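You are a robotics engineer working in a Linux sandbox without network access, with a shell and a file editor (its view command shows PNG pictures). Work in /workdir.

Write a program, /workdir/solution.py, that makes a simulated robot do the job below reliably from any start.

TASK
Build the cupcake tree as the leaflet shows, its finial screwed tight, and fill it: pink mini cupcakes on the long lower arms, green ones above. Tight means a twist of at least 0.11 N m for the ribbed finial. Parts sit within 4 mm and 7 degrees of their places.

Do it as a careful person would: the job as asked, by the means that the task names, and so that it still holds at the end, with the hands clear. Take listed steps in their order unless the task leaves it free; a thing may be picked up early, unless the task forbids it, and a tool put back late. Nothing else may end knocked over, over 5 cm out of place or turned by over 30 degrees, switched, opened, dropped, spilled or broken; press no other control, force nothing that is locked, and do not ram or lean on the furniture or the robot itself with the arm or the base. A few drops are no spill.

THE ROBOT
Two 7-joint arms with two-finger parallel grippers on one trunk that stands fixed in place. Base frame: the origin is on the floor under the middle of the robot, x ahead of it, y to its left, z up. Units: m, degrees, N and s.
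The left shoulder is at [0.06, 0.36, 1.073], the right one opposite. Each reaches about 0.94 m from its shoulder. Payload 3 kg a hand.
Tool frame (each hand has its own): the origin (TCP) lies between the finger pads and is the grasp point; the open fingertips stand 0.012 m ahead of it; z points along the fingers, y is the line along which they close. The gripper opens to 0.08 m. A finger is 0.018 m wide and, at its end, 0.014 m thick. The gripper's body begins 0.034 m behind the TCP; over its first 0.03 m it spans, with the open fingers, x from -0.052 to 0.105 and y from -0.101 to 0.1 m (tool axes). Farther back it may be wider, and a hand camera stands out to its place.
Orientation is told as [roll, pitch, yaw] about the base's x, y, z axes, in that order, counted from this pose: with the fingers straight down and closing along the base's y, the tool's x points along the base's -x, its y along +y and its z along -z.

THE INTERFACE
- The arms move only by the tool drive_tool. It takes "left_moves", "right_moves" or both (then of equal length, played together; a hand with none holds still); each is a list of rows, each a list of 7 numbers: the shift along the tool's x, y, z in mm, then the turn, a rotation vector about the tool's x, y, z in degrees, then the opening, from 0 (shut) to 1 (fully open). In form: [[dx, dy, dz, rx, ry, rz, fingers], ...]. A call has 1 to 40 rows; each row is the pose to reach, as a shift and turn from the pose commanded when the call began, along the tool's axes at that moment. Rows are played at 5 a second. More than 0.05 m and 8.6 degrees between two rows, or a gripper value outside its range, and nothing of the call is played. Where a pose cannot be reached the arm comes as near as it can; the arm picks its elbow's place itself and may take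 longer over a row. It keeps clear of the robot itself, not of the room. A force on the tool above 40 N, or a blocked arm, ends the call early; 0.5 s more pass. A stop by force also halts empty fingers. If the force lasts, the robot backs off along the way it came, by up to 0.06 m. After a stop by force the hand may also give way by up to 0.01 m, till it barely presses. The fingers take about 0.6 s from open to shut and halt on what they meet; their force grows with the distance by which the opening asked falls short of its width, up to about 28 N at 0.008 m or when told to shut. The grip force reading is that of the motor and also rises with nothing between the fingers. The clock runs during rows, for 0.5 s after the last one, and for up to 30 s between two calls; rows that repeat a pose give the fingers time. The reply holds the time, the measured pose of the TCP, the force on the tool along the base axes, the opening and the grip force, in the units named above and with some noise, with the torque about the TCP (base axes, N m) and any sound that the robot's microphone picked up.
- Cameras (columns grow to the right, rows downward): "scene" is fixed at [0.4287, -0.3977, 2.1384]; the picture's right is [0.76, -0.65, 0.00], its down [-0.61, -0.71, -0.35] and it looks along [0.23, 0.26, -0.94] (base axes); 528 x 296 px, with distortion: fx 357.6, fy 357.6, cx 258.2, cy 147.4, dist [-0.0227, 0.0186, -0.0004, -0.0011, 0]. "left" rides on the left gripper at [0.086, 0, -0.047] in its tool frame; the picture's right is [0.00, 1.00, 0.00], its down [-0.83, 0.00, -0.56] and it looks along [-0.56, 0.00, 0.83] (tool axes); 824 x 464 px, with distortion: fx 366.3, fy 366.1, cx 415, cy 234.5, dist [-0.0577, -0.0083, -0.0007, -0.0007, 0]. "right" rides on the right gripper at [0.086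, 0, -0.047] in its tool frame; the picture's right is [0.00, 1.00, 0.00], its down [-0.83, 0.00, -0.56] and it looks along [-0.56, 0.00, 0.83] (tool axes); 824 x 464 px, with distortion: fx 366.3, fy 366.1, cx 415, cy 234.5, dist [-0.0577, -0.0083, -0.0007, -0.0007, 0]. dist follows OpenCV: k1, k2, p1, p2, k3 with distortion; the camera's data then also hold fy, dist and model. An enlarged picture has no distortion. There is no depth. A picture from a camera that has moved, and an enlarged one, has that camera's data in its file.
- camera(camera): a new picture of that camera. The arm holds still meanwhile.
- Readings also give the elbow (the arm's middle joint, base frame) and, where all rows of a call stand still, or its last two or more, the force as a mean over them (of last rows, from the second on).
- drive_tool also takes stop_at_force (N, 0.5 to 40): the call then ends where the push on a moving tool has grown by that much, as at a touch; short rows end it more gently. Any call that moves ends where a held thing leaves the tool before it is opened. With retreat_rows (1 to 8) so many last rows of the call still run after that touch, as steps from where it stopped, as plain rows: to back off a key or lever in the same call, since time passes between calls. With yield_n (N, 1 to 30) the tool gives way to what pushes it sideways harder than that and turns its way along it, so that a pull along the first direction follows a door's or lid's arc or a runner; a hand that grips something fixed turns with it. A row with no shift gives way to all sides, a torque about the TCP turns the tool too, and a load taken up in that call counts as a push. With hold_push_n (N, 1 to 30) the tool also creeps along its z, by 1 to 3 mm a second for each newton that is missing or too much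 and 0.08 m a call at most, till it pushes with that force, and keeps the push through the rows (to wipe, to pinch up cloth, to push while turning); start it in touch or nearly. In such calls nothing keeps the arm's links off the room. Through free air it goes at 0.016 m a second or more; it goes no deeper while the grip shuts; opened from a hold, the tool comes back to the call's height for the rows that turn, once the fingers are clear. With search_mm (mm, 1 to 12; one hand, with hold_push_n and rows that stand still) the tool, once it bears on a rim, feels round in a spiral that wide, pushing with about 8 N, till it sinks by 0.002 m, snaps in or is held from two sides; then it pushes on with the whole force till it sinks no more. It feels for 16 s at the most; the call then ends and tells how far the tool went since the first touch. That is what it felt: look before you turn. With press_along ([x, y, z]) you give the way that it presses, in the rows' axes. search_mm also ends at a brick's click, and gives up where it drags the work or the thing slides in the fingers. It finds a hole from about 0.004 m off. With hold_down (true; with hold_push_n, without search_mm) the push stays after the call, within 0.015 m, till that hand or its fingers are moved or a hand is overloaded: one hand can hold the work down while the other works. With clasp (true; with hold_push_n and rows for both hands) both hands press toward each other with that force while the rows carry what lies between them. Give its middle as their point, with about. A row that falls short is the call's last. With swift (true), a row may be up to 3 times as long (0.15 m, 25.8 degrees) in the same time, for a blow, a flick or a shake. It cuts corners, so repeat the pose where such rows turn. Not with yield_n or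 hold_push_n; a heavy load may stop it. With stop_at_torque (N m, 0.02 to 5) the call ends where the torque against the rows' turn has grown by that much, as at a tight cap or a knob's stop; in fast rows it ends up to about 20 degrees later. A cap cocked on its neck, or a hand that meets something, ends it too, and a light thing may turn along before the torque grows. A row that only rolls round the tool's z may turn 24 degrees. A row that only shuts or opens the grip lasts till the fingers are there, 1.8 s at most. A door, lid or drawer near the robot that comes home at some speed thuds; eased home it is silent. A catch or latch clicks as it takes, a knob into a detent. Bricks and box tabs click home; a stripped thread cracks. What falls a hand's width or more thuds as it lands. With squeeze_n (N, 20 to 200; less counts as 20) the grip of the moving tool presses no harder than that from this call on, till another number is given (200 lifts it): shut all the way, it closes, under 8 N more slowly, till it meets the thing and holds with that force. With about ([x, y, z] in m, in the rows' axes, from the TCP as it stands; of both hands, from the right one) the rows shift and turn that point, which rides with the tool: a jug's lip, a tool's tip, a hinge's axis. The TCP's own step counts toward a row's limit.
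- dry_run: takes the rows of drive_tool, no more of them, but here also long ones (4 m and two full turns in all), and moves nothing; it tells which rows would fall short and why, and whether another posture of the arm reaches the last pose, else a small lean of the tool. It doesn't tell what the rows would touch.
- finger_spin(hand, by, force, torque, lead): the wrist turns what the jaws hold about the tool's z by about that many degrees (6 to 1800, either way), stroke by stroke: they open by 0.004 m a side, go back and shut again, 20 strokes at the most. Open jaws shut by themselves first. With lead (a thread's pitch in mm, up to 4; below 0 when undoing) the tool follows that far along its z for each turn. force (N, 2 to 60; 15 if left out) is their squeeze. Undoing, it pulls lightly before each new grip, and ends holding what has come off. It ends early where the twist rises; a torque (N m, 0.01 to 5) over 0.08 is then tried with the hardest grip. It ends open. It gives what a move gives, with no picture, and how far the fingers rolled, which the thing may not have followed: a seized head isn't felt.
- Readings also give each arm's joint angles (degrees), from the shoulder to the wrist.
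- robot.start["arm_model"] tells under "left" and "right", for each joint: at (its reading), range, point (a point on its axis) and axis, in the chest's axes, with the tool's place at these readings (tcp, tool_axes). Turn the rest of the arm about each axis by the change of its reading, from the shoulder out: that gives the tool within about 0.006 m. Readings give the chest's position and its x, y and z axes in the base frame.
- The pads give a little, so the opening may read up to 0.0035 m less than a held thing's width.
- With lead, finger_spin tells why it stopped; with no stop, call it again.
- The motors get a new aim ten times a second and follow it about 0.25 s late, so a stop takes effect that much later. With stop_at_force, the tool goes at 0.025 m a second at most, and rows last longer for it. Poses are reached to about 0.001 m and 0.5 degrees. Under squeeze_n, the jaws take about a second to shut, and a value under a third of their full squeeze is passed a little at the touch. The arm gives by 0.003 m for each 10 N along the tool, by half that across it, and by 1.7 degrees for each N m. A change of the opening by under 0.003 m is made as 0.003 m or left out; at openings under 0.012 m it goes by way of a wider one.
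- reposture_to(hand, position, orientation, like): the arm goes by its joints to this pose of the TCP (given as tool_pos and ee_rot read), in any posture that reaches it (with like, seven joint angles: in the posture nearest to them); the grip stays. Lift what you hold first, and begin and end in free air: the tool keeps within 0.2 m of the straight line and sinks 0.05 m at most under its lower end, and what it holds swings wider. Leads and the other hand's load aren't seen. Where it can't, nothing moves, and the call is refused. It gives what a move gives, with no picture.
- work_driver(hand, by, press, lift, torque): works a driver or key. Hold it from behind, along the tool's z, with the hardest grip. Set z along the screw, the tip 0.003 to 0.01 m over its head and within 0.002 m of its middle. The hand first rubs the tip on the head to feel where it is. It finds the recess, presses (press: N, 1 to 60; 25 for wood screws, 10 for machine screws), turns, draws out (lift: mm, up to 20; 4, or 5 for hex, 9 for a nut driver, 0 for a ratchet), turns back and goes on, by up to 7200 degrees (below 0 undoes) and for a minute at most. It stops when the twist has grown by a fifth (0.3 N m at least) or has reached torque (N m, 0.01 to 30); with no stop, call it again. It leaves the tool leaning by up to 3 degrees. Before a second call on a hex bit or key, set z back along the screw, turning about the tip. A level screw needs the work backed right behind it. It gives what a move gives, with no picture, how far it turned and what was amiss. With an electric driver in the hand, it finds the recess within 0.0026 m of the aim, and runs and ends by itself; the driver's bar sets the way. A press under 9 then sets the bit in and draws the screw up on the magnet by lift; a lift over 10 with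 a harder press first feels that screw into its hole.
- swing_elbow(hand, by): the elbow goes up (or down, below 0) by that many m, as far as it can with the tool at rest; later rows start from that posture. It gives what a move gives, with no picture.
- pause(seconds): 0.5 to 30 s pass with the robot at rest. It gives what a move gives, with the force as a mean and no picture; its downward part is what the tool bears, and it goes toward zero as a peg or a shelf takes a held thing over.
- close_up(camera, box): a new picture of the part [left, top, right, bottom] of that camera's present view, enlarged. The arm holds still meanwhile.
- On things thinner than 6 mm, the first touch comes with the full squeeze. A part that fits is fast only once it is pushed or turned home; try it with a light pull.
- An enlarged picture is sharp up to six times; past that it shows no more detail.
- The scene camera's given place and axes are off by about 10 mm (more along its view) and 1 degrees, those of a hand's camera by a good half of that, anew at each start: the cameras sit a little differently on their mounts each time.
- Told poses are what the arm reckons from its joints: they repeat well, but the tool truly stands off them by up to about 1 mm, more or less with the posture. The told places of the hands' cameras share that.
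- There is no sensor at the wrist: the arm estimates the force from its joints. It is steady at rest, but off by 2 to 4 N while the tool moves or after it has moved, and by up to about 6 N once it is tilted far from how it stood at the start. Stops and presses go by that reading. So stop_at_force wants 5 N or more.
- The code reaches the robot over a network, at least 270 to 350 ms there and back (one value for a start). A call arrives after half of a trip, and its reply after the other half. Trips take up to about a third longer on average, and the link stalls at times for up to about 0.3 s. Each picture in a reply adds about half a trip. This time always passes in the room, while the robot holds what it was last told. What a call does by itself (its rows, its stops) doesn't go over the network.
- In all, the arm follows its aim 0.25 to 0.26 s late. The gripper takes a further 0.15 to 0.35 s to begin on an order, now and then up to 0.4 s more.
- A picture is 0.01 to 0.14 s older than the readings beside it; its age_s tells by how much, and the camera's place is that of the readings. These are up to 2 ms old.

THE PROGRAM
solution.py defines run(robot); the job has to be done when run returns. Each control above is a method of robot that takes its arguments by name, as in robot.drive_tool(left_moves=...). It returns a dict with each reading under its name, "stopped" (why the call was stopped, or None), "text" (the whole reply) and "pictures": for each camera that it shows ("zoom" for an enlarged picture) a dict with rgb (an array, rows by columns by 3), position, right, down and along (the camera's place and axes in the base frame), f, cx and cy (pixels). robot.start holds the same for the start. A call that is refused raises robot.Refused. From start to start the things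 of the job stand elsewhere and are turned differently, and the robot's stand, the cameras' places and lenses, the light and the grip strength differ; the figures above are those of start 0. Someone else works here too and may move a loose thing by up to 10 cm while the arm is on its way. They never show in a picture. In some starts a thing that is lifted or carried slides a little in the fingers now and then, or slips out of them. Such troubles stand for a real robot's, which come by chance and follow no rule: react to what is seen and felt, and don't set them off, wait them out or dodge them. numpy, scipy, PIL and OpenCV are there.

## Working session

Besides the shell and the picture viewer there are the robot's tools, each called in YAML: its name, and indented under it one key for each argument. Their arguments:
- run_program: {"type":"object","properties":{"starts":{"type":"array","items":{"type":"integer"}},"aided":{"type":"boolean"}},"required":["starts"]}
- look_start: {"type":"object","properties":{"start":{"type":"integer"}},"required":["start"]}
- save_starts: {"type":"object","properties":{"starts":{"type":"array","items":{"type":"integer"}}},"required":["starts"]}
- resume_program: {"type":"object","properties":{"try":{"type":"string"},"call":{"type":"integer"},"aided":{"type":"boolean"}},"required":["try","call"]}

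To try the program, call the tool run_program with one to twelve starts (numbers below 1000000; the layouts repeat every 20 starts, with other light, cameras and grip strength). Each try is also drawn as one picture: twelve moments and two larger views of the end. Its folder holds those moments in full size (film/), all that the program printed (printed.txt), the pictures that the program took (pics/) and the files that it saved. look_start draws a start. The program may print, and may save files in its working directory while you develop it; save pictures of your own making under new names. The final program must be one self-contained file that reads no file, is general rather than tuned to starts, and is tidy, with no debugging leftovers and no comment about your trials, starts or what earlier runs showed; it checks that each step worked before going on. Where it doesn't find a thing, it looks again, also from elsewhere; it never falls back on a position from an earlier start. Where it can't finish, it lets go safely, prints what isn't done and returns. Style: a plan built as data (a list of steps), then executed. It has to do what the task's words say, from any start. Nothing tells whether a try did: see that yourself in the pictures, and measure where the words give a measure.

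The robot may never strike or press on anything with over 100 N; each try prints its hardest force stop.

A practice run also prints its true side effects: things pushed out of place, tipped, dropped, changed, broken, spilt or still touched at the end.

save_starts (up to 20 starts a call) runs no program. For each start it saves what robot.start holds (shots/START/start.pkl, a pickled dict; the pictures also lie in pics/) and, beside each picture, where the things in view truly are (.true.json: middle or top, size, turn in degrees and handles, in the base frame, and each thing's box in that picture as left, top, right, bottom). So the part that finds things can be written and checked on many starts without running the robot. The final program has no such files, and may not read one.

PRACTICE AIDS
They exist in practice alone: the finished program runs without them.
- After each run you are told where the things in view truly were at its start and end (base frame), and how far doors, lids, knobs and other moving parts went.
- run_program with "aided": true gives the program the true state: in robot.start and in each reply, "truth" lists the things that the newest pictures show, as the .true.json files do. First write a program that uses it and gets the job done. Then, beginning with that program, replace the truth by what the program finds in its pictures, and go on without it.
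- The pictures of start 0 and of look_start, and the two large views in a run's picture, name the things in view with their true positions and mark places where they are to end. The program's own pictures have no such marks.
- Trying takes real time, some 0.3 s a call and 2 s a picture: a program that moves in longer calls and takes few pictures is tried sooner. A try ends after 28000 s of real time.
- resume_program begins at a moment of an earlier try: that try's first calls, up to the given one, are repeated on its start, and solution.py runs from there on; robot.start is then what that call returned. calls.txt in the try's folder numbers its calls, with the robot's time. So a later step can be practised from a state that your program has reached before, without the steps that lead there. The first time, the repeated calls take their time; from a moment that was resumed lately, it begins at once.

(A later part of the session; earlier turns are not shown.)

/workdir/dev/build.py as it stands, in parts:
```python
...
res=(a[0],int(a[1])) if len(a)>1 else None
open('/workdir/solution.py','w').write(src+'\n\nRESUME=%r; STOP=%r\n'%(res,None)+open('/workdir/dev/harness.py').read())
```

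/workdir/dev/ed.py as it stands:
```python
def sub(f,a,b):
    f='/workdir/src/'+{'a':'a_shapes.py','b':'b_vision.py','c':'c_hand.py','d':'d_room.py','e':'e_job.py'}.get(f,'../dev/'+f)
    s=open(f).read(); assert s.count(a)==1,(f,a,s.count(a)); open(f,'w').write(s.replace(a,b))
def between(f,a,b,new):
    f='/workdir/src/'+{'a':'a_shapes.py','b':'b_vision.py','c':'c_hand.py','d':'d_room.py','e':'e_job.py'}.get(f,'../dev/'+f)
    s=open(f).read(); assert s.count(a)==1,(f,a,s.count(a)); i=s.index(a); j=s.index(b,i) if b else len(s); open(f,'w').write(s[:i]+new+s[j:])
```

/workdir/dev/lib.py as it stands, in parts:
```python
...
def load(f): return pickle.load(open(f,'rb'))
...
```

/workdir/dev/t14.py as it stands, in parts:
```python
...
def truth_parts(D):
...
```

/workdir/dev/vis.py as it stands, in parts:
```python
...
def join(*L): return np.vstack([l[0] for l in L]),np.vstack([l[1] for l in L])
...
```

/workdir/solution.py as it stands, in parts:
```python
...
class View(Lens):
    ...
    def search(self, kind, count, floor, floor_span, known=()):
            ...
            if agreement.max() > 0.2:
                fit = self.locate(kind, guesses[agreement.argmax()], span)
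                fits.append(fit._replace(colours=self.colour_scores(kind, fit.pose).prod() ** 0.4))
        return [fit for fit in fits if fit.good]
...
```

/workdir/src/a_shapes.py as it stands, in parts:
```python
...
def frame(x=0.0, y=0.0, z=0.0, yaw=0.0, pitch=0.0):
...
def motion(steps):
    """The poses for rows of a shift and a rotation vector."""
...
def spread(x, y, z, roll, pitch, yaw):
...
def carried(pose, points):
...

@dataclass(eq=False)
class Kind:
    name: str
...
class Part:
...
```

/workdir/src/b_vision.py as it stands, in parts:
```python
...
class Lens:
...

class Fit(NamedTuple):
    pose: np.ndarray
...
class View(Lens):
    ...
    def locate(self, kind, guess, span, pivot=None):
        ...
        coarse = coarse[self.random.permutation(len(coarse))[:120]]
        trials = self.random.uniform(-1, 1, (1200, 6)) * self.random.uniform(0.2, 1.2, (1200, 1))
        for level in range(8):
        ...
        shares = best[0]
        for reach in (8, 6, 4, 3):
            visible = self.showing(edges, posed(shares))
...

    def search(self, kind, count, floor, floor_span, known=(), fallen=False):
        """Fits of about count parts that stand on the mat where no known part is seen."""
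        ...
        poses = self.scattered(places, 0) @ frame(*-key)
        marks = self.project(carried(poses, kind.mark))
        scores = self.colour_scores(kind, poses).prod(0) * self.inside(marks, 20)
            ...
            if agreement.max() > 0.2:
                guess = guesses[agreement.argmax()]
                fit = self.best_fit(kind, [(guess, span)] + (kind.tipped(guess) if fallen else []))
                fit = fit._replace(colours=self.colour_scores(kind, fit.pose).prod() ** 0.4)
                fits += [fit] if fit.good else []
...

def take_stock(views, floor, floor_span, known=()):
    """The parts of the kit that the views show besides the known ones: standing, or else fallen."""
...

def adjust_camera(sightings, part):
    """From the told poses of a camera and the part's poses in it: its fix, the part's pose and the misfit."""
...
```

```bash
cd /workdir/dev; cat > /tmp/e1.py <<'E'
import sys; sys.path.insert(0,'/workdir/dev')
from ed import *
sub('b','''class Fit(NamedTuple):''','''def evolve(rate, trials, random):
    """The best row of numbers that grows from these trials; rate takes trials and the round's number."""
    for level in range(8):
        best = trials[np.argsort(-rate(trials, level))[:40]]
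        one, two, three = best[random.integers(len(best), size=(3, 400))]
        trials = np.r_[best, one + 0.6 * (two - three) + random.normal(0, 0.12 * 0.6 ** level, one.shape)]
    return best[0]


class Fit(NamedTuple):''')
between('b','''        trials = self.random.uniform(-1, 1, (1200, 6))''','''        for reach in (8, 6, 4, 3):''','''
        def rate(trials, level):
            poses = posed(trials)
            scores = self.edge_score(coarse, poses, 0.2 * span[:3].max() * scale * 0.7 ** level)
            return scores * (0.5 + self.colour_scores(kind, poses).mean(0)) * (1 - 0.02 * (trials ** 2).sum(1))

        trials = self.random.uniform(-1, 1, (1200, 6)) * self.random.uniform(0.2, 1.2, (1200, 1))
        shares = evolve(rate, trials, self.random)
''')
between('b','''    def search(self, kind, count''','''        marks = self.project(carried(poses, kind.mark))''','''    def shows(self, part):
        """Whether the part is seen where it is thought to be."""
        fit = self.locate(part.kind, part.pose, spread(5, 5, 2, 1, 1, 5))
        return fit.good and fit.colours > 0.7 and norm(carried(fit.pose, part.kind.mark) - part.mark) < 0.005

    def spots(self, colour, known, heights):
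        """A random point at each height that has this colour in the picture, beside the known parts."""
        free = self.masks[colour].astype(np.uint8)
        for part in known:
            outline = cv2.convexHull(np.clip(self.project(part.points), -2000, 2000).astype(np.int32))
            cv2.fillConvexPoly(free, outline, 0)
            cv2.polylines(free, [outline], True, 0, 4)
        pixels = np.argwhere(free)[:, ::-1]
        if not len(pixels):
            return np.zeros((0, 3))
        return self.on_plane(pixels[self.random.integers(len(pixels), size=len(heights))], heights)

    def search(self, kind, count, floor, floor_span, known=()):
        """Fits of about count parts that stand on the mat where no known part is seen."""
        colour, _, (key, *_) = kind.colours[0]
        places = self.spots(colour, known, floor + kind.rest + key[2] + self.random.uniform(-1, 1, 12000) * floor_span)
        if not len(places):
            return []
        poses = self.scattered(places, 0) @ frame(*-key)
''')
sub('b','''                guess = guesses[agreement.argmax()]
                fit = self.best_fit(kind, [(guess, span)] + (kind.tipped(guess) if fallen else []))
''','''                fit = self.locate(kind, guesses[agreement.argmax()], span)
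''')
between('b','def take_stock(','def adjust_camera','''def take_stock(views, floor, floor_span, known):
    """The standing parts of the kit that the views show besides the known ones."""
    def trust(fit, view, kind):
        mark = carried(fit.pose, kind.mark)
        return fit.edges * fit.colours ** 2 * view.scale(mark) / norm(view.pose[:3, 3] - mark)

    parts = list(known)
    sightings = [(fit, view, kind) for kind in KIT if lacking(kind, known) for view in views
                 for fit in view.search(kind, lacking(kind, known), floor, floor_span, known)
                 if not kind.tilts or (fit.edges > 0.5 and fit.colours > 0.85)]
    for fit, view, kind in sorted(sightings, key=lambda sighting: -trust(*sighting)):
        part = Part(kind, fit.pose)
        if lacking(kind, parts) and not any(view.apart(view.project(other.mark), part.mark) < 0.025
                                            or part.overlaps(other) for other in parts):
            parts.append(part)
    return parts[len(known):]


def find_fallen(views, kind, floor, known):
    """A part that leans, from the colours of all views together, or None."""
    random, taken = np.random.default_rng(0), cKDTree(np.vstack([part.points for part in known]))
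    span = spread(15, 15, 15, 90, 25, 10)

    def posed(trials):
        steps = trials * span
        poses = motion(steps * (1, 1, 1, 0, 0, 0))
        poses[:, :3, :3] = Rotation.from_euler("ZYX", steps[:, 3:]).as_matrix()
        return poses @ frame(*-kind.mark)

    def rate(trials, _=0):
        poses = posed(trials)
        scores = np.mean([view.colour_scores(kind, poses).prod(0) for view in views], axis=0)
        return scores * (taken.query(trials[:, :3] * span[:3], distance_upper_bound=0.02)[0] > 0.015)

    places = np.vstack([view.spots(kind.colours[0][0], known, floor + random.uniform(0, 0.06, 2000)) for view in views])
    if not len(places):
        return None
    turns = random.uniform((-2, 0, -1), (2, 2.4, 1), (len(places), 3))
    best = evolve(rate, np.c_[places / span[:3], turns], random)
    best = evolve(rate, best + random.uniform(-1, 1, (3000, 6)) * (1, 1, 1, 2, 1, 1), random)
    print('   rating %.2f' % rate(best[None])[0])
    part = Part(kind, posed(best[None])[0])
    return part if any(view.shows(part) for view in views) else None


''')
sub('a','''@dataclass(eq=False)
class Part:''','''def lacking(kind, parts):
    return KIT[kind] - sum(part.kind is kind for part in parts)


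@dataclass(eq=False)
class Part:''')
E
python3 /tmp/e1.py; cat > t15.py <<'E'
from t14 import *
for run in sys.argv[1:]:
    D=[load(f) for f in sorted(glob.glob('../runs/%s/*look.pkl'%run))]; P=truth_parts(D)
    V=[View(d['pic'],d['fix'],d['white']) for d in D]; fl=D[0]['floor']
    print(run,'confirmed by view:',[(p.kind.name[:3],t['tilt'],''.join(str(i) for i,v in enumerate(V[:4]) if v.shows(p))) for p,t in P])
    for p,t in P:
        if p.kind.tilts and t['tilt']>8:
            known=[q for q,_ in P if q is not p]; t0=time.time()
            f=find_fallen(V,p.kind,fl,known)
            print(run,p.kind.name,t['tilt'],t['yaw'],'true %.2f'%np.mean([w.colour_scores(p.kind,p.pose).prod() for w in V]),'%.0fs'%(time.time()-t0),f and ((f.mark-p.mark)*1000,Rotation.from_matrix(f.pose[:3,:3]).as_euler('ZYX',True)))
    for k in(LONG_ARM,SHORT_ARM): print('none missing',find_fallen(V,k,fl,[q for q,_ in P]))
E
python3 t15.py 021_start1 021_start2 021_start3 021_start4
```

```text
021_start1 confirmed by view: [('foo', 0, '0123'), ('pos', 0, ''), ('hub', 0, '03'), ('lon', 0, '12'), ('pin', 0, '03'), ('lon', 10, '012'), ('pin', 0, '03'), ('lon', 0, '012'), ('pin', 0, '03'), ('hub', 0, '013'), ('sho', 10, '12'), ('gre', 0, '03'), ('sho', 18, '012'), ('gre', 0, '03'), ('sho', 5, '0123'), ('gre', 0, '03'), ('fin', 0, '03')]
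   rating 0.66
021_start1 long arm 10 0.0 true 0.51 1s (array([-2.04, -0.8 , -1.53]), array([1.29, 7.31, 1.16]))
   rating 0.53
021_start1 short arm 10 0.0 true 0.46 1s (array([ 3.42, -0.41, -9.52]), array([ 4.78, 12.96,  2.43]))
   rating 0.84
021_start1 short arm 18 0.0 true 0.53 1s (array([-2.95, -2.37, -2.22]), array([ 0.07, 17.78,  6.43]))
   rating 0.24
none missing Part(kind=Kind(name='long arm', edges=array([[ 0.11,  0.  ,  0.01, ...,  0.  ,  0.4 ,  2.  ],
       [ 0.11,  0.  ,  0.01, ..., -0.11,  0.4 ,  2.  ],
       [ 0.11,  0.  ,  0.01, ..., -0.22,  0.4 ,  2.  ],
       ...,
       [-0.  ,  0.  , -0.02, ..., -0.  , -1.  ,  3.  ],
       [-0.  ,  0.  , -0.02, ..., -0.  , -1.  ,  3.  ],
       [-0.  ,  0.  , -0.02, ..., -0.  , -1.  ,  3.  ]], shape=(460, 13)), colours=[('brass', True, array([[ 0.1 ,  0.  ,  0.01],
       [ 0.1 ,  0.  ,  0.01],
       [ 0.09,  0.01,  0.01],
       [ 0.09,  0.01,  0.01],
       [ 0.09,  0.01,  0.01],
       [ 0.08,  0.  ,  0.01],
       [ 0.08,  0.  ,  0.01],
       [ 0.08, -0.  ,  0.01],
       [ 0.09, -0.01,  0.01],
       [ 0.09, -0.01,  0.01],
       [ 0.09, -0.01,  0.01],
       [ 0.1 , -0.  ,  0.01],
       [ 0.11,  0.  ,  0.02],
       [ 0.11,  0.01,  0.02],
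       [ 0.1 ,  0.02,  0.02],
       [ 0.09,  0.02,  0.02],
       [ 0.08,  0.02,  0.02],
       [ 0.07,  0.01,  0.02],
       [ 0.07,  0.  ,  0.02],
       [ 0.07, -0.01,  0.02],
       [ 0.08, -0.02,  0.02],
       [ 0.09, -0.02,  0.02],
       [ 0.1 , -0.02,  0.02],
       [ 0.11, -0.01,  0.02]])), ('brass', False, array([[ 0.12,  0.01,  0.02],
       [ 0.11,  0.02,  0.02],
       [ 0.1 ,  0.03,  0.02],
       [ 0.08,  0.03,  0.02],
       [ 0.07,  0.02,  0.02],
       [ 0.06,  0.01,  0.02],
       [ 0.06, -0.01,  0.02],
       [ 0.07, -0.02,  0.02],
       [ 0.08, -0.03,  0.02],
       [ 0.1 , -0.03,  0.02],
       [ 0.11, -0.02,  0.02],
       [ 0.12, -0.01,  0.02]])), ('brass', False, array([[-0.01,  0.  ,  0.01],
       [-0.02,  0.  ,  0.01],
       [-0.02,  0.  ,  0.01]])), ('brass', True, array([[0.  , 0.  , 0.01],
       [0.01, 0.  , 0.01],
       [0.01, 0.  , 0.01],
       [0.01, 0.  , 0.01],
       [0.01, 0.  , 0.01],
       [0.02, 0.  , 0.01],
       [0.02, 0.  , 0.01],
       [0.02, 0.  , 0.01],
       [0.03, 0.  , 0.01],
       [0.03, 0.  , 0.01],
       [0.03, 0.  , 0.01],
       [0.04, 0.  , 0.01],
       [0.04, 0.  , 0.01],
       [0.04, 0.  , 0.01],
       [0.04, 0.  , 0.01],
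       [0.05, 0.  , 0.01],
       [0.05, 0.  , 0.01],
       [0.05, 0.  , 0.01],
       [0.06, 0.  , 0.01],
       [0.06, 0.  , 0.01],
       [0.06, 0.  , 0.01]])), ('brass', True, array([[0.  , 0.  , 0.01],
       [0.01, 0.  , 0.01],
       [0.01, 0.  , 0.01],
       [0.01, 0.  , 0.01]])), ('brass', False, array([[ 0.  , -0.01,  0.01],
       [ 0.  ,  0.01,  0.01],
       [ 0.01, -0.01,  0.01],
       [ 0.01,  0.01,  0.01],
       [ 0.01, -0.01,  0.01],
       [ 0.01,  0.01,  0.01],
       [ 0.01, -0.01,  0.01],
       [ 0.01,  0.01,  0.01],
       [ 0.01, -0.01,  0.01],
       [ 0.01,  0.01,  0.01]]))], mark=array([0.09, 0.  , 0.02]), size=0.035, symmetry=360, grips=array([[[ 1.  , -0.  ,  0.  ,  0.05],
        [ 0.  ,  1.  ,  0.  ,  0.  ],
        [-0.  ,  0.  ,  1.  ,  0.01],
        [ 0.  ,  0.  ,  0.  ,  1.  ]],

       [[ 1.  , -0.  ,  0.09,  0.05],
        [ 0.  ,  1.  ,  0.  ,  0.  ],
        [-0.09,  0.  ,  1.  ,  0.01],
        [ 0.  ,  0.  ,  0.  ,  1.  ]],

       [[-1.  , -0.  , -0.  ,  0.05],
        [ 0.  , -1.  ,  0.  ,  0.  ],
        [-0.  ,  0.  ,  1.  ,  0.01],
        [ 0.  ,  0.  ,  0.  ,  1.  ]],

       [[-1.  , -0.  ,  0.09,  0.05],
        [ 0.  , -1.  , -0.  ,  0.  ],
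        [ 0.09,  0.  ,  1.  ,  0.01],
        [ 0.  ,  0.  ,  0.  ,  1.  ]]]), opening=0.018, width=0.0072, rest=0.03, sunk=0.0, hover=0.055, soft=False, more_grips=array([[[ 0.82, -0.  , -0.57,  0.05],
        [ 0.  ,  1.  , -0.  ,  0.  ],
        [ 0.57,  0.  ,  0.82,  0.01],
        [ 0.  ,  0.  ,  0.  ,  1.  ]],

       [[-0.82, -0.  ,  0.57,  0.05],
        [ 0.  , -1.  , -0.  ,  0.  ],
        [ 0.57,  0.  ,  0.82,  0.01],
        [ 0.  ,  0.  ,  0.  ,  1.  ]],

       [[ 0.87, -0.  , -0.5 ,  0.05],
        [ 0.  ,  1.  , -0.  ,  0.  ],
        [ 0.5 ,  0.  ,  0.87,  0.01],
        [ 0.  ,  0.  ,  0.  ,  1.  ]],

       [[-0.87, -0.  ,  0.5 ,  0.05],
        [ 0.  , -1.  , -0.  ,  0.  ],
        [ 0.5 ,  0.  ,  0.87,  0.01],
        [ 0.  ,  0.  ,  0.  ,  1.  ]],

       [[ 0.91, -0.  , -0.42,  0.05],
        [ 0.  ,  1.  , -0.  ,  0.  ],
        [ 0.42,  0.  ,  0.91,  0.01],
        [ 0.  ,  0.  ,  0.  ,  1.  ]],

       [[-0.91, -0.  ,  0.42,  0.05],
        [ 0.  , -1.  , -0.  ,  0.  ],
        [ 0.42,  0.  ,  0.91,  0.01],
        [ 0.  ,  0.  ,  0.  ,  1.  ]],

       [[ 0.94, -0.  , -0.34,  0.05],
        [ 0.  ,  1.  , -0.  ,  0.  ],
        [ 0.34,  0.  ,  0.94,  0.01],
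        [ 0.  ,  0.  ,  0.  ,  1.  ]],

       [[-0.94, -0.  ,  0.34,  0.05],
        [ 0.  , -1.  , -0.  ,  0.  ],
        [ 0.34,  0.  ,  0.94,  0.01],
        [ 0.  ,  0.  ,  0.  ,  1.  ]],

       [[ 0.97, -0.  , -0.26,  0.05],
        [ 0.  ,  1.  , -0.  ,  0.  ],
        [ 0.26,  0.  ,  0.97,  0.01],
        [ 0.  ,  0.  ,  0.  ,  1.  ]],

       [[-0.97, -0.  ,  0.26,  0.05],
        [ 0.  , -1.  , -0.  ,  0.  ],
        [ 0.26,  0.  ,  0.97,  0.01],
        [ 0.  ,  0.  ,  0.  ,  1.  ]],

       [[ 0.98, -0.  , -0.17,  0.05],
        [ 0.  ,  1.  , -0.  ,  0.  ],
        [ 0.17,  0.  ,  0.98,  0.01],
        [ 0.  ,  0.  ,  0.  ,  1.  ]],

       [[-0.98, -0.  ,  0.17,  0.05],
        [ 0.  , -1.  , -0.  ,  0.  ],
        [ 0.17,  0.  ,  0.98,  0.01],
        [ 0.  ,  0.  ,  0.  ,  1.  ]],

       [[ 1.  , -0.  , -0.09,  0.05],
        [ 0.  ,  1.  , -0.  ,  0.  ],
        [ 0.09,  0.  ,  1.  ,  0.01],
        [ 0.  ,  0.  ,  0.  ,  1.  ]],

       [[-1.  , -0.  ,  0.09,  0.05],
        [ 0.  , -1.  , -0.  ,  0.  ],
        [ 0.09,  0.  ,  1.  ,  0.01],
        [ 0.  ,  0.  ,  0.  ,  1.  ]],

       [[ 1.  , -0.  ,  0.  ,  0.05],
        [ 0.  ,  1.  ,  0.  ,  0.  ],
        [-0.  ,  0.  ,  1.  ,  0.01],
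        [ 0.  ,  0.  ,  0.  ,  1.  ]],

       [[-1.  , -0.  , -0.  ,  0.05],
        [ 0.  , -1.  ,  0.  ,  0.  ],
        [-0.  ,  0.  ,  1.  ,  0.01],
        [ 0.  ,  0.  ,  0.  ,  1.  ]],

       [[ 1.  , -0.  ,  0.09,  0.05],
        [ 0.  ,  1.  ,  0.  ,  0.  ],
        [-0.09,  0.  ,  1.  ,  0.01],
        [ 0.  ,  0.  ,  0.  ,  1.  ]],

       [[-1.  , -0.  , -0.09,  0.05],
        [ 0.  , -1.  ,  0.  ,  0.  ],
        [-0.09,  0.  ,  1.  ,  0.01],
        [ 0.  ,  0.  ,  0.  ,  1.  ]],

       [[ 0.98, -0.  ,  0.17,  0.05],
        [ 0.  ,  1.  ,  0.  ,  0.  ],
        [-0.17,  0.  ,  0.98,  0.01],
        [ 0.  ,  0.  ,  0.  ,  1.  ]],

       [[-0.98, -0.  , -0.17,  0.05],
        [ 0.  , -1.  ,  0.  ,  0.  ],
        [-0.17,  0.  ,  0.98,  0.01],
        [ 0.  ,  0.  ,  0.  ,  1.  ]],

       [[ 0.97, -0.  ,  0.26,  0.05],
        [ 0.  ,  1.  ,  0.  ,  0.  ],
        [-0.26,  0.  ,  0.97,  0.01],
        [ 0.  ,  0.  ,  0.  ,  1.  ]],

       [[-0.97, -0.  , -0.26,  0.05],
        [ 0.  , -1.  ,  0.  ,  0.  ],
        [-0.26,  0.  ,  0.97,  0.01],
        [ 0.  ,  0.  ,  0.  ,  1.  ]],

       [[ 0.94, -0.  ,  0.34,  0.05],
        [ 0.  ,  1.  ,  0.  ,  0.  ],
        [-0.34,  0.  ,  0.94,  0.01],
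        [ 0.  ,  0.  ,  0.  ,  1.  ]],

       [[-0.94, -0.  , -0.34,  0.05],
        [ 0.  , -1.  ,  0.  ,  0.  ],
        [-0.34,  0.  ,  0.94,  0.01],
        [ 0.  ,  0.  ,  0.  ,  1.  ]],

       [[ 0.91, -0.  ,  0.42,  0.05],
        [ 0.  ,  1.  ,  0.  ,  0.  ],
        [-0.42,  0.  ,  0.91,  0.01],
        [ 0.  ,  0.  ,  0.  ,  1.  ]],

       [[-0.91, -0.  , -0.42,  0.05],
        [ 0.  , -1.  ,  0.  ,  0.  ],
        [-0.42,  0.  ,  0.91,  0.01],
        [ 0.  ,  0.  ,  0.  ,  1.  ]],

       [[ 0.87, -0.  ,  0.5 ,  0.05],
        [ 0.  ,  1.  ,  0.  ,  0.  ],
        [-0.5 ,  0.  ,  0.87,  0.01],
        [ 0.  ,  0.  ,  0.  ,  1.  ]],

       [[-0.87, -0.  , -0.5 ,  0.05],
        [ 0.  , -1.  ,  0.  ,  0.  ],
        [-0.5 ,  0.  ,  0.87,  0.01],
        [ 0.  ,  0.  ,  0.  ,  1.  ]],

       [[ 0.82, -0.  ,  0.57,  0.05],
        [ 0.  ,  1.  ,  0.  ,  0.  ],
        [-0.57,  0.  ,  0.82,  0.01],
        [ 0.  ,  0.  ,  0.  ,  1.  ]],

       [[-0.82, -0.  , -0.57,  0.05],
        [ 0.  , -1.  ,  0.  ,  0.  ],
        [-0.57,  0.  ,  0.82,  0.01],
        [ 0.  ,  0.  ,  0.  ,  1.  ]]]), holder=None, tilts=(8, 22, 36, 50)), pose=array([[ 0.15, -0.99, -0.03,  0.71],
       [ 0.85,  0.11,  0.51,  0.13],
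       [-0.5 , -0.1 ,  0.86,  0.79],
       [ 0.  ,  0.  ,  0.  ,  1.  ]]), seat=None)
   rating 0.60
none missing Part(kind=Kind(name='short arm', edges=array([[ 0.07,  0.  ,  0.01, ...,  0.  ,  0.4 ,  2.  ],
       [ 0.07,  0.  ,  0.01, ..., -0.11,  0.4 ,  2.  ],
       [ 0.07,  0.  ,  0.01, ..., -0.22,  0.4 ,  2.  ],
       ...,
       [-0.  ,  0.  , -0.02, ..., -0.  , -1.  ,  3.  ],
       [-0.  ,  0.  , -0.02, ..., -0.  , -1.  ,  3.  ],
       [-0.  ,  0.  , -0.02, ..., -0.  , -1.  ,  3.  ]], shape=(380, 13)), colours=[('brass', True, array([[ 0.06,  0.  ,  0.01],
       [ 0.06,  0.  ,  0.01],
       [ 0.05,  0.01,  0.01],
       [ 0.05,  0.01,  0.01],
       [ 0.05,  0.01,  0.01],
       [ 0.04,  0.  ,  0.01],
       [ 0.04,  0.  ,  0.01],
       [ 0.04, -0.  ,  0.01],
       [ 0.05, -0.01,  0.01],
       [ 0.05, -0.01,  0.01],
       [ 0.05, -0.01,  0.01],
       [ 0.06, -0.  ,  0.01],
       [ 0.07,  0.  ,  0.02],
       [ 0.07,  0.01,  0.02],
       [ 0.06,  0.02,  0.02],
       [ 0.05,  0.02,  0.02],
       [ 0.04,  0.02,  0.02],
       [ 0.03,  0.01,  0.02],
       [ 0.03,  0.  ,  0.02],
       [ 0.03, -0.01,  0.02],
       [ 0.04, -0.02,  0.02],
       [ 0.05, -0.02,  0.02],
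       [ 0.06, -0.02,  0.02],
       [ 0.07, -0.01,  0.02]])), ('brass', False, array([[ 0.08,  0.01,  0.02],
       [ 0.07,  0.02,  0.02],
       [ 0.06,  0.03,  0.02],
       [ 0.04,  0.03,  0.02],
       [ 0.03,  0.02,  0.02],
       [ 0.02,  0.01,  0.02],
       [ 0.02, -0.01,  0.02],
       [ 0.03, -0.02,  0.02],
       [ 0.04, -0.03,  0.02],
       [ 0.06, -0.03,  0.02],
       [ 0.07, -0.02,  0.02],
       [ 0.08, -0.01,  0.02]])), ('brass', False, array([[-0.01,  0.  ,  0.01],
       [-0.02,  0.  ,  0.01],
       [-0.02,  0.  ,  0.01]])), ('brass', True, array([[0.  , 0.  , 0.01],
       [0.01, 0.  , 0.01],
       [0.01, 0.  , 0.01],
       [0.01, 0.  , 0.01],
       [0.01, 0.  , 0.01],
       [0.02, 0.  , 0.01],
       [0.02, 0.  , 0.01],
       [0.02, 0.  , 0.01]])), ('brass', True, array([[0.  , 0.  , 0.01],
       [0.01, 0.  , 0.01],
       [0.01, 0.  , 0.01],
       [0.01, 0.  , 0.01]])), ('brass', False, array([[ 0.  , -0.01,  0.01],
       [ 0.  ,  0.01,  0.01],
       [ 0.01, -0.01,  0.01],
       [ 0.01,  0.01,  0.01],
       [ 0.01, -0.01,  0.01],
       [ 0.01,  0.01,  0.01],
       [ 0.01, -0.01,  0.01],
       [ 0.01,  0.01,  0.01],
       [ 0.01, -0.01,  0.01],
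       [ 0.01,  0.01,  0.01]]))], mark=array([0.05, 0.  , 0.02]), size=0.035, symmetry=360, grips=array([[[ 1.  , -0.  ,  0.  ,  0.01],
        [ 0.  ,  1.  ,  0.  ,  0.  ],
        [-0.  ,  0.  ,  1.  ,  0.01],
        [ 0.  ,  0.  ,  0.  ,  1.  ]],

       [[ 0.98, -0.  , -0.17,  0.01],
        [ 0.  ,  1.  , -0.  ,  0.  ],
        [ 0.17,  0.  ,  0.98,  0.01],
        [ 0.  ,  0.  ,  0.  ,  1.  ]],

       [[-1.  , -0.  , -0.  ,  0.01],
        [ 0.  , -1.  ,  0.  ,  0.  ],
        [-0.  ,  0.  ,  1.  ,  0.01],
        [ 0.  ,  0.  ,  0.  ,  1.  ]],

       [[-0.98, -0.  , -0.17,  0.01],
        [ 0.  , -1.  ,  0.  ,  0.  ],
        [-0.17,  0.  ,  0.98,  0.01],
        [ 0.  ,  0.  ,  0.  ,  1.  ]]]), opening=0.018, width=0.0072, rest=0.03, sunk=0.0, hover=0.08, soft=False, more_grips=array([[[ 0.82, -0.  , -0.57,  0.01],
        [ 0.  ,  1.  , -0.  ,  0.  ],
        [ 0.57,  0.  ,  0.82,  0.01],
        [ 0.  ,  0.  ,  0.  ,  1.  ]],

       [[-0.82, -0.  ,  0.57,  0.01],
        [ 0.  , -1.  , -0.  ,  0.  ],
        [ 0.57,  0.  ,  0.82,  0.01],
        [ 0.  ,  0.  ,  0.  ,  1.  ]],

       [[ 0.87, -0.  , -0.5 ,  0.01],
        [ 0.  ,  1.  , -0.  ,  0.  ],
        [ 0.5 ,  0.  ,  0.87,  0.01],
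        [ 0.  ,  0.  ,  0.  ,  1.  ]],

       [[-0.87, -0.  ,  0.5 ,  0.01],
        [ 0.  , -1.  , -0.  ,  0.  ],
        [ 0.5 ,  0.  ,  0.87,  0.01],
        [ 0.  ,  0.  ,  0.  ,  1.  ]],

       [[ 0.91, -0.  , -0.42,  0.01],
        [ 0.  ,  1.  , -0.  ,  0.  ],
        [ 0.42,  0.  ,  0.91,  0.01],
        [ 0.  ,  0.  ,  0.  ,  1.  ]],

       [[-0.91, -0.  ,  0.42,  0.01],
        [ 0.  , -1.  , -0.  ,  0.  ],
        [ 0.42,  0.  ,  0.91,  0.01],
        [ 0.  ,  0.  ,  0.  ,  1.  ]],

       [[ 0.94, -0.  , -0.34,  0.01],
        [ 0.  ,  1.  , -0.  ,  0.  ],
        [ 0.34,  0.  ,  0.94,  0.01],
        [ 0.  ,  0.  ,  0.  ,  1.  ]],

       [[-0.94, -0.  ,  0.34,  0.01],
        [ 0.  , -1.  , -0.  ,  0.  ],
        [ 0.34,  0.  ,  0.94,  0.01],
        [ 0.  ,  0.  ,  0.  ,  1.  ]],

       [[ 0.97, -0.  , -0.26,  0.01],
        [ 0.  ,  1.  , -0.  ,  0.  ],
        [ 0.26,  0.  ,  0.97,  0.01],
        [ 0.  ,  0.  ,  0.  ,  1.  ]],

       [[-0.97, -0.  ,  0.26,  0.01],
        [ 0.  , -1.  , -0.  ,  0.  ],
        [ 0.26,  0.  ,  0.97,  0.01],
        [ 0.  ,  0.  ,  0.  ,  1.  ]],

       [[ 0.98, -0.  , -0.17,  0.01],
        [ 0.  ,  1.  , -0.  ,  0.  ],
        [ 0.17,  0.  ,  0.98,  0.01],
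        [ 0.  ,  0.  ,  0.  ,  1.  ]],

       [[-0.98, -0.  ,  0.17,  0.01],
        [ 0.  , -1.  , -0.  ,  0.  ],
        [ 0.17,  0.  ,  0.98,  0.01],
        [ 0.  ,  0.  ,  0.  ,  1.  ]],

       [[ 1.  , -0.  , -0.09,  0.01],
        [ 0.  ,  1.  , -0.  ,  0.  ],
        [ 0.09,  0.  ,  1.  ,  0.01],
        [ 0.  ,  0.  ,  0.  ,  1.  ]],

       [[-1.  , -0.  ,  0.09,  0.01],
        [ 0.  , -1.  , -0.  ,  0.  ],
        [ 0.09,  0.  ,  1.  ,  0.01],
        [ 0.  ,  0.  ,  0.  ,  1.  ]],

       [[ 1.  , -0.  ,  0.  ,  0.01],
        [ 0.  ,  1.  ,  0.  ,  0.  ],
        [-0.  ,  0.  ,  1.  ,  0.01],
        [ 0.  ,  0.  ,  0.  ,  1.  ]],

       [[-1.  , -0.  , -0.  ,  0.01],
        [ 0.  , -1.  ,  0.  ,  0.  ],
        [-0.  ,  0.  ,  1.  ,  0.01],
        [ 0.  ,  0.  ,  0.  ,  1.  ]],

       [[ 1.  , -0.  ,  0.09,  0.01],
        [ 0.  ,  1.  ,  0.  ,  0.  ],
        [-0.09,  0.  ,  1.  ,  0.01],
        [ 0.  ,  0.  ,  0.  ,  1.  ]],

       [[-1.  , -0.  , -0.09,  0.01],
        [ 0.  , -1.  ,  0.  ,  0.  ],
        [-0.09,  0.  ,  1.  ,  0.01],
        [ 0.  ,  0.  ,  0.  ,  1.  ]],

       [[ 0.98, -0.  ,  0.17,  0.01],
        [ 0.  ,  1.  ,  0.  ,  0.  ],
        [-0.17,  0.  ,  0.98,  0.01],
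        [ 0.  ,  0.  ,  0.  ,  1.  ]],
< truncated lines 427-1258 >
...03,  0.02],
       [ 0.08,  0.03,  0.02],
       [ 0.07,  0.02,  0.02],
       [ 0.06,  0.01,  0.02],
       [ 0.06, -0.01,  0.02],
       [ 0.07, -0.02,  0.02],
       [ 0.08, -0.03,  0.02],
       [ 0.1 , -0.03,  0.02],
       [ 0.11, -0.02,  0.02],
       [ 0.12, -0.01,  0.02]])), ('brass', False, array([[-0.01,  0.  ,  0.01],
       [-0.02,  0.  ,  0.01],
       [-0.02,  0.  ,  0.01]])), ('brass', True, array([[0.  , 0.  , 0.01],
       [0.01, 0.  , 0.01],
       [0.01, 0.  , 0.01],
       [0.01, 0.  , 0.01],
       [0.01, 0.  , 0.01],
       [0.02, 0.  , 0.01],
       [0.02, 0.  , 0.01],
       [0.02, 0.  , 0.01],
       [0.03, 0.  , 0.01],
       [0.03, 0.  , 0.01],
       [0.03, 0.  , 0.01],
       [0.04, 0.  , 0.01],
       [0.04, 0.  , 0.01],
       [0.04, 0.  , 0.01],
       [0.04, 0.  , 0.01],
       [0.05, 0.  , 0.01],
       [0.05, 0.  , 0.01],
       [0.05, 0.  , 0.01],
       [0.06, 0.  , 0.01],
       [0.06, 0.  , 0.01],
       [0.06, 0.  , 0.01]])), ('brass', True, array([[0.  , 0.  , 0.01],
       [0.01, 0.  , 0.01],
       [0.01, 0.  , 0.01],
       [0.01, 0.  , 0.01]])), ('brass', False, array([[ 0.  , -0.01,  0.01],
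       [ 0.  ,  0.01,  0.01],
       [ 0.01, -0.01,  0.01],
       [ 0.01,  0.01,  0.01],
       [ 0.01, -0.01,  0.01],
       [ 0.01,  0.01,  0.01],
       [ 0.01, -0.01,  0.01],
       [ 0.01,  0.01,  0.01],
       [ 0.01, -0.01,  0.01],
       [ 0.01,  0.01,  0.01]]))], mark=array([0.09, 0.  , 0.02]), size=0.035, symmetry=360, grips=array([[[ 1.  , -0.  ,  0.  ,  0.05],
        [ 0.  ,  1.  ,  0.  ,  0.  ],
        [-0.  ,  0.  ,  1.  ,  0.01],
        [ 0.  ,  0.  ,  0.  ,  1.  ]],

       [[ 1.  , -0.  ,  0.09,  0.05],
        [ 0.  ,  1.  ,  0.  ,  0.  ],
        [-0.09,  0.  ,  1.  ,  0.01],
        [ 0.  ,  0.  ,  0.  ,  1.  ]],

       [[-1.  , -0.  , -0.  ,  0.05],
        [ 0.  , -1.  ,  0.  ,  0.  ],
        [-0.  ,  0.  ,  1.  ,  0.01],
        [ 0.  ,  0.  ,  0.  ,  1.  ]],

       [[-1.  , -0.  ,  0.09,  0.05],
        [ 0.  , -1.  , -0.  ,  0.  ],
        [ 0.09,  0.  ,  1.  ,  0.01],
        [ 0.  ,  0.  ,  0.  ,  1.  ]]]), opening=0.018, width=0.0072, rest=0.03, sunk=0.0, hover=0.055, soft=False, more_grips=array([[[ 0.82, -0.  , -0.57,  0.05],
        [ 0.  ,  1.  , -0.  ,  0.  ],
        [ 0.57,  0.  ,  0.82,  0.01],
        [ 0.  ,  0.  ,  0.  ,  1.  ]],

       [[-0.82, -0.  ,  0.57,  0.05],
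        [ 0.  , -1.  , -0.  ,  0.  ],
        [ 0.57,  0.  ,  0.82,  0.01],
        [ 0.  ,  0.  ,  0.  ,  1.  ]],

       [[ 0.87, -0.  , -0.5 ,  0.05],
        [ 0.  ,  1.  , -0.  ,  0.  ],
        [ 0.5 ,  0.  ,  0.87,  0.01],
        [ 0.  ,  0.  ,  0.  ,  1.  ]],

       [[-0.87, -0.  ,  0.5 ,  0.05],
        [ 0.  , -1.  , -0.  ,  0.  ],
        [ 0.5 ,  0.  ,  0.87,  0.01],
        [ 0.  ,  0.  ,  0.  ,  1.  ]],

       [[ 0.91, -0.  , -0.42,  0.05],
        [ 0.  ,  1.  , -0.  ,  0.  ],
        [ 0.42,  0.  ,  0.91,  0.01],
        [ 0.  ,  0.  ,  0.  ,  1.  ]],

       [[-0.91, -0.  ,  0.42,  0.05],
        [ 0.  , -1.  , -0.  ,  0.  ],
        [ 0.42,  0.  ,  0.91,  0.01],
        [ 0.  ,  0.  ,  0.  ,  1.  ]],

       [[ 0.94, -0.  , -0.34,  0.05],
        [ 0.  ,  1.  , -0.  ,  0.  ],
        [ 0.34,  0.  ,  0.94,  0.01],
        [ 0.  ,  0.  ,  0.  ,  1.  ]],

       [[-0.94, -0.  ,  0.34,  0.05],
        [ 0.  , -1.  , -0.  ,  0.  ],
        [ 0.34,  0.  ,  0.94,  0.01],
        [ 0.  ,  0.  ,  0.  ,  1.  ]],

       [[ 0.97, -0.  , -0.26,  0.05],
        [ 0.  ,  1.  , -0.  ,  0.  ],
        [ 0.26,  0.  ,  0.97,  0.01],
        [ 0.  ,  0.  ,  0.  ,  1.  ]],

       [[-0.97, -0.  ,  0.26,  0.05],
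        [ 0.  , -1.  , -0.  ,  0.  ],
        [ 0.26,  0.  ,  0.97,  0.01],
        [ 0.  ,  0.  ,  0.  ,  1.  ]],

       [[ 0.98, -0.  , -0.17,  0.05],
        [ 0.  ,  1.  , -0.  ,  0.  ],
        [ 0.17,  0.  ,  0.98,  0.01],
        [ 0.  ,  0.  ,  0.  ,  1.  ]],

       [[-0.98, -0.  ,  0.17,  0.05],
        [ 0.  , -1.  , -0.  ,  0.  ],
        [ 0.17,  0.  ,  0.98,  0.01],
        [ 0.  ,  0.  ,  0.  ,  1.  ]],

       [[ 1.  , -0.  , -0.09,  0.05],
        [ 0.  ,  1.  , -0.  ,  0.  ],
        [ 0.09,  0.  ,  1.  ,  0.01],
        [ 0.  ,  0.  ,  0.  ,  1.  ]],

       [[-1.  , -0.  ,  0.09,  0.05],
        [ 0.  , -1.  , -0.  ,  0.  ],
        [ 0.09,  0.  ,  1.  ,  0.01],
        [ 0.  ,  0.  ,  0.  ,  1.  ]],

       [[ 1.  , -0.  ,  0.  ,  0.05],
        [ 0.  ,  1.  ,  0.  ,  0.  ],
        [-0.  ,  0.  ,  1.  ,  0.01],
        [ 0.  ,  0.  ,  0.  ,  1.  ]],

       [[-1.  , -0.  , -0.  ,  0.05],
        [ 0.  , -1.  ,  0.  ,  0.  ],
        [-0.  ,  0.  ,  1.  ,  0.01],
        [ 0.  ,  0.  ,  0.  ,  1.  ]],

       [[ 1.  , -0.  ,  0.09,  0.05],
        [ 0.  ,  1.  ,  0.  ,  0.  ],
        [-0.09,  0.  ,  1.  ,  0.01],
        [ 0.  ,  0.  ,  0.  ,  1.  ]],

       [[-1.  , -0.  , -0.09,  0.05],
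        [ 0.  , -1.  ,  0.  ,  0.  ],
        [-0.09,  0.  ,  1.  ,  0.01],
        [ 0.  ,  0.  ,  0.  ,  1.  ]],

       [[ 0.98, -0.  ,  0.17,  0.05],
        [ 0.  ,  1.  ,  0.  ,  0.  ],
        [-0.17,  0.  ,  0.98,  0.01],
        [ 0.  ,  0.  ,  0.  ,  1.  ]],

       [[-0.98, -0.  , -0.17,  0.05],
        [ 0.  , -1.  ,  0.  ,  0.  ],
        [-0.17,  0.  ,  0.98,  0.01],
        [ 0.  ,  0.  ,  0.  ,  1.  ]],

       [[ 0.97, -0.  ,  0.26,  0.05],
        [ 0.  ,  1.  ,  0.  ,  0.  ],
        [-0.26,  0.  ,  0.97,  0.01],
        [ 0.  ,  0.  ,  0.  ,  1.  ]],

       [[-0.97, -0.  , -0.26,  0.05],
        [ 0.  , -1.  ,  0.  ,  0.  ],
        [-0.26,  0.  ,  0.97,  0.01],
        [ 0.  ,  0.  ,  0.  ,  1.  ]],

       [[ 0.94, -0.  ,  0.34,  0.05],
        [ 0.  ,  1.  ,  0.  ,  0.  ],
        [-0.34,  0.  ,  0.94,  0.01],
        [ 0.  ,  0.  ,  0.  ,  1.  ]],

       [[-0.94, -0.  , -0.34,  0.05],
        [ 0.  , -1.  ,  0.  ,  0.  ],
        [-0.34,  0.  ,  0.94,  0.01],
        [ 0.  ,  0.  ,  0.  ,  1.  ]],

       [[ 0.91, -0.  ,  0.42,  0.05],
        [ 0.  ,  1.  ,  0.  ,  0.  ],
        [-0.42,  0.  ,  0.91,  0.01],
        [ 0.  ,  0.  ,  0.  ,  1.  ]],

       [[-0.91, -0.  , -0.42,  0.05],
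        [ 0.  , -1.  ,  0.  ,  0.  ],
        [-0.42,  0.  ,  0.91,  0.01],
        [ 0.  ,  0.  ,  0.  ,  1.  ]],

       [[ 0.87, -0.  ,  0.5 ,  0.05],
        [ 0.  ,  1.  ,  0.  ,  0.  ],
        [-0.5 ,  0.  ,  0.87,  0.01],
        [ 0.  ,  0.  ,  0.  ,  1.  ]],

       [[-0.87, -0.  , -0.5 ,  0.05],
        [ 0.  , -1.  ,  0.  ,  0.  ],
        [-0.5 ,  0.  ,  0.87,  0.01],
        [ 0.  ,  0.  ,  0.  ,  1.  ]],

       [[ 0.82, -0.  ,  0.57,  0.05],
        [ 0.  ,  1.  ,  0.  ,  0.  ],
        [-0.57,  0.  ,  0.82,  0.01],
        [ 0.  ,  0.  ,  0.  ,  1.  ]],

       [[-0.82, -0.  , -0.57,  0.05],
        [ 0.  , -1.  ,  0.  ,  0.  ],
        [-0.57,  0.  ,  0.82,  0.01],
        [ 0.  ,  0.  ,  0.  ,  1.  ]]]), holder=None, tilts=(8, 22, 36, 50)), pose=array([[ 0.78, -0.53,  0.33,  0.65],
       [ 0.5 ,  0.85,  0.2 ,  0.05],
       [-0.38,  0.01,  0.92,  0.78],
       [ 0.  ,  0.  ,  0.  ,  1.  ]]), seat=None)
   rating 0.32
none missing Part(kind=Kind(name='short arm', edges=array([[ 0.07,  0.  ,  0.01, ...,  0.  ,  0.4 ,  2.  ],
       [ 0.07,  0.  ,  0.01, ..., -0.11,  0.4 ,  2.  ],
       [ 0.07,  0.  ,  0.01, ..., -0.22,  0.4 ,  2.  ],
       ...,
       [-0.  ,  0.  , -0.02, ..., -0.  , -1.  ,  3.  ],
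       [-0.  ,  0.  , -0.02, ..., -0.  , -1.  ,  3.  ],
       [-0.  ,  0.  , -0.02, ..., -0.  , -1.  ,  3.  ]], shape=(380, 13)), colours=[('brass', True, array([[ 0.06,  0.  ,  0.01],
       [ 0.06,  0.  ,  0.01],
       [ 0.05,  0.01,  0.01],
       [ 0.05,  0.01,  0.01],
       [ 0.05,  0.01,  0.01],
       [ 0.04,  0.  ,  0.01],
       [ 0.04,  0.  ,  0.01],
       [ 0.04, -0.  ,  0.01],
       [ 0.05, -0.01,  0.01],
       [ 0.05, -0.01,  0.01],
       [ 0.05, -0.01,  0.01],
       [ 0.06, -0.  ,  0.01],
       [ 0.07,  0.  ,  0.02],
       [ 0.07,  0.01,  0.02],
       [ 0.06,  0.02,  0.02],
       [ 0.05,  0.02,  0.02],
       [ 0.04,  0.02,  0.02],
       [ 0.03,  0.01,  0.02],
       [ 0.03,  0.  ,  0.02],
       [ 0.03, -0.01,  0.02],
       [ 0.04, -0.02,  0.02],
       [ 0.05, -0.02,  0.02],
       [ 0.06, -0.02,  0.02],
       [ 0.07, -0.01,  0.02]])), ('brass', False, array([[ 0.08,  0.01,  0.02],
       [ 0.07,  0.02,  0.02],
       [ 0.06,  0.03,  0.02],
       [ 0.04,  0.03,  0.02],
       [ 0.03,  0.02,  0.02],
       [ 0.02,  0.01,  0.02],
       [ 0.02, -0.01,  0.02],
       [ 0.03, -0.02,  0.02],
       [ 0.04, -0.03,  0.02],
       [ 0.06, -0.03,  0.02],
       [ 0.07, -0.02,  0.02],
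       [ 0.08, -0.01,  0.02]])), ('brass', False, array([[-0.01,  0.  ,  0.01],
       [-0.02,  0.  ,  0.01],
       [-0.02,  0.  ,  0.01]])), ('brass', True, array([[0.  , 0.  , 0.01],
       [0.01, 0.  , 0.01],
       [0.01, 0.  , 0.01],
       [0.01, 0.  , 0.01],
       [0.01, 0.  , 0.01],
       [0.02, 0.  , 0.01],
       [0.02, 0.  , 0.01],
       [0.02, 0.  , 0.01]])), ('brass', True, array([[0.  , 0.  , 0.01],
       [0.01, 0.  , 0.01],
       [0.01, 0.  , 0.01],
       [0.01, 0.  , 0.01]])), ('brass', False, array([[ 0.  , -0.01,  0.01],
       [ 0.  ,  0.01,  0.01],
       [ 0.01, -0.01,  0.01],
       [ 0.01,  0.01,  0.01],
       [ 0.01, -0.01,  0.01],
       [ 0.01,  0.01,  0.01],
       [ 0.01, -0.01,  0.01],
       [ 0.01,  0.01,  0.01],
       [ 0.01, -0.01,  0.01],
       [ 0.01,  0.01,  0.01]]))], mark=array([0.05, 0.  , 0.02]), size=0.035, symmetry=360, grips=array([[[ 1.  , -0.  ,  0.  ,  0.01],
        [ 0.  ,  1.  ,  0.  ,  0.  ],
        [-0.  ,  0.  ,  1.  ,  0.01],
        [ 0.  ,  0.  ,  0.  ,  1.  ]],

       [[ 0.98, -0.  , -0.17,  0.01],
        [ 0.  ,  1.  , -0.  ,  0.  ],
        [ 0.17,  0.  ,  0.98,  0.01],
        [ 0.  ,  0.  ,  0.  ,  1.  ]],

       [[-1.  , -0.  , -0.  ,  0.01],
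        [ 0.  , -1.  ,  0.  ,  0.  ],
        [-0.  ,  0.  ,  1.  ,  0.01],
        [ 0.  ,  0.  ,  0.  ,  1.  ]],

       [[-0.98, -0.  , -0.17,  0.01],
        [ 0.  , -1.  ,  0.  ,  0.  ],
        [-0.17,  0.  ,  0.98,  0.01],
        [ 0.  ,  0.  ,  0.  ,  1.  ]]]), opening=0.018, width=0.0072, rest=0.03, sunk=0.0, hover=0.08, soft=False, more_grips=array([[[ 0.82, -0.  , -0.57,  0.01],
        [ 0.  ,  1.  , -0.  ,  0.  ],
        [ 0.57,  0.  ,  0.82,  0.01],
        [ 0.  ,  0.  ,  0.  ,  1.  ]],

       [[-0.82, -0.  ,  0.57,  0.01],
        [ 0.  , -1.  , -0.  ,  0.  ],
        [ 0.57,  0.  ,  0.82,  0.01],
        [ 0.  ,  0.  ,  0.  ,  1.  ]],

       [[ 0.87, -0.  , -0.5 ,  0.01],
        [ 0.  ,  1.  , -0.  ,  0.  ],
        [ 0.5 ,  0.  ,  0.87,  0.01],
        [ 0.  ,  0.  ,  0.  ,  1.  ]],

       [[-0.87, -0.  ,  0.5 ,  0.01],
        [ 0.  , -1.  , -0.  ,  0.  ],
        [ 0.5 ,  0.  ,  0.87,  0.01],
        [ 0.  ,  0.  ,  0.  ,  1.  ]],

       [[ 0.91, -0.  , -0.42,  0.01],
        [ 0.  ,  1.  , -0.  ,  0.  ],
        [ 0.42,  0.  ,  0.91,  0.01],
        [ 0.  ,  0.  ,  0.  ,  1.  ]],

       [[-0.91, -0.  ,  0.42,  0.01],
        [ 0.  , -1.  , -0.  ,  0.  ],
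        [ 0.42,  0.  ,  0.91,  0.01],
        [ 0.  ,  0.  ,  0.  ,  1.  ]],

       [[ 0.94, -0.  , -0.34,  0.01],
        [ 0.  ,  1.  , -0.  ,  0.  ],
        [ 0.34,  0.  ,  0.94,  0.01],
        [ 0.  ,  0.  ,  0.  ,  1.  ]],

       [[-0.94, -0.  ,  0.34,  0.01],
        [ 0.  , -1.  , -0.  ,  0.  ],
        [ 0.34,  0.  ,  0.94,  0.01],
        [ 0.  ,  0.  ,  0.  ,  1.  ]],

       [[ 0.97, -0.  , -0.26,  0.01],
        [ 0.  ,  1.  , -0.  ,  0.  ],
        [ 0.26,  0.  ,  0.97,  0.01],
        [ 0.  ,  0.  ,  0.  ,  1.  ]],

       [[-0.97, -0.  ,  0.26,  0.01],
        [ 0.  , -1.  , -0.  ,  0.  ],
        [ 0.26,  0.  ,  0.97,  0.01],
        [ 0.  ,  0.  ,  0.  ,  1.  ]],

       [[ 0.98, -0.  , -0.17,  0.01],
        [ 0.  ,  1.  , -0.  ,  0.  ],
        [ 0.17,  0.  ,  0.98,  0.01],
        [ 0.  ,  0.  ,  0.  ,  1.  ]],

       [[-0.98, -0.  ,  0.17,  0.01],
        [ 0.  , -1.  , -0.  ,  0.  ],
        [ 0.17,  0.  ,  0.98,  0.01],
        [ 0.  ,  0.  ,  0.  ,  1.  ]],

       [[ 1.  , -0.  , -0.09,  0.01],
        [ 0.  ,  1.  , -0.  ,  0.  ],
        [ 0.09,  0.  ,  1.  ,  0.01],
        [ 0.  ,  0.  ,  0.  ,  1.  ]],

       [[-1.  , -0.  ,  0.09,  0.01],
        [ 0.  , -1.  , -0.  ,  0.  ],
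        [ 0.09,  0.  ,  1.  ,  0.01],
        [ 0.  ,  0.  ,  0.  ,  1.  ]],

       [[ 1.  , -0.  ,  0.  ,  0.01],
        [ 0.  ,  1.  ,  0.  ,  0.  ],
        [-0.  ,  0.  ,  1.  ,  0.01],
        [ 0.  ,  0.  ,  0.  ,  1.  ]],

       [[-1.  , -0.  , -0.  ,  0.01],
        [ 0.  , -1.  ,  0.  ,  0.  ],
        [-0.  ,  0.  ,  1.  ,  0.01],
        [ 0.  ,  0.  ,  0.  ,  1.  ]],

       [[ 1.  , -0.  ,  0.09,  0.01],
        [ 0.  ,  1.  ,  0.  ,  0.  ],
        [-0.09,  0.  ,  1.  ,  0.01],
        [ 0.  ,  0.  ,  0.  ,  1.  ]],

       [[-1.  , -0.  , -0.09,  0.01],
        [ 0.  , -1.  ,  0.  ,  0.  ],
        [-0.09,  0.  ,  1.  ,  0.01],
        [ 0.  ,  0.  ,  0.  ,  1.  ]],

       [[ 0.98, -0.  ,  0.17,  0.01],
        [ 0.  ,  1.  ,  0.  ,  0.  ],
        [-0.17,  0.  ,  0.98,  0.01],
        [ 0.  ,  0.  ,  0.  ,  1.  ]],

       [[-0.98, -0.  , -0.17,  0.01],
        [ 0.  , -1.  ,  0.  ,  0.  ],
        [-0.17,  0.  ,  0.98,  0.01],
        [ 0.  ,  0.  ,  0.  ,  1.  ]],

       [[ 0.97, -0.  ,  0.26,  0.01],
        [ 0.  ,  1.  ,  0.  ,  0.  ],
        [-0.26,  0.  ,  0.97,  0.01],
        [ 0.  ,  0.  ,  0.  ,  1.  ]],

       [[-0.97, -0.  , -0.26,  0.01],
        [ 0.  , -1.  ,  0.  ,  0.  ],
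        [-0.26,  0.  ,  0.97,  0.01],
        [ 0.  ,  0.  ,  0.  ,  1.  ]],

       [[ 0.94, -0.  ,  0.34,  0.01],
        [ 0.  ,  1.  ,  0.  ,  0.  ],
        [-0.34,  0.  ,  0.94,  0.01],
        [ 0.  ,  0.  ,  0.  ,  1.  ]],

       [[-0.94, -0.  , -0.34,  0.01],
        [ 0.  , -1.  ,  0.  ,  0.  ],
        [-0.34,  0.  ,  0.94,  0.01],
        [ 0.  ,  0.  ,  0.  ,  1.  ]],

       [[ 0.91, -0.  ,  0.42,  0.01],
        [ 0.  ,  1.  ,  0.  ,  0.  ],
        [-0.42,  0.  ,  0.91,  0.01],
        [ 0.  ,  0.  ,  0.  ,  1.  ]],

       [[-0.91, -0.  , -0.42,  0.01],
        [ 0.  , -1.  ,  0.  ,  0.  ],
        [-0.42,  0.  ,  0.91,  0.01],
        [ 0.  ,  0.  ,  0.  ,  1.  ]],

       [[ 0.87, -0.  ,  0.5 ,  0.01],
        [ 0.  ,  1.  ,  0.  ,  0.  ],
        [-0.5 ,  0.  ,  0.87,  0.01],
        [ 0.  ,  0.  ,  0.  ,  1.  ]],

       [[-0.87, -0.  , -0.5 ,  0.01],
        [ 0.  , -1.  ,  0.  ,  0.  ],
        [-0.5 ,  0.  ,  0.87,  0.01],
        [ 0.  ,  0.  ,  0.  ,  1.  ]],

       [[ 0.82, -0.  ,  0.57,  0.01],
        [ 0.  ,  1.  ,  0.  ,  0.  ],
        [-0.57,  0.  ,  0.82,  0.01],
        [ 0.  ,  0.  ,  0.  ,  1.  ]],

       [[-0.82, -0.  , -0.57,  0.01],
        [ 0.  , -1.  ,  0.  ,  0.  ],
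        [-0.57,  0.  ,  0.82,  0.01],
        [ 0.  ,  0.  ,  0.  ,  1.  ]]]), holder=None, tilts=(8, 22, 36, 50)), pose=array([[ 0.84, -0.06,  0.54,  0.69],
       [ 0.21,  0.95, -0.22,  0.21],
       [-0.5 ,  0.29,  0.81,  0.79],
       [ 0.  ,  0.  ,  0.  ,  1.  ]]), seat=None)
```

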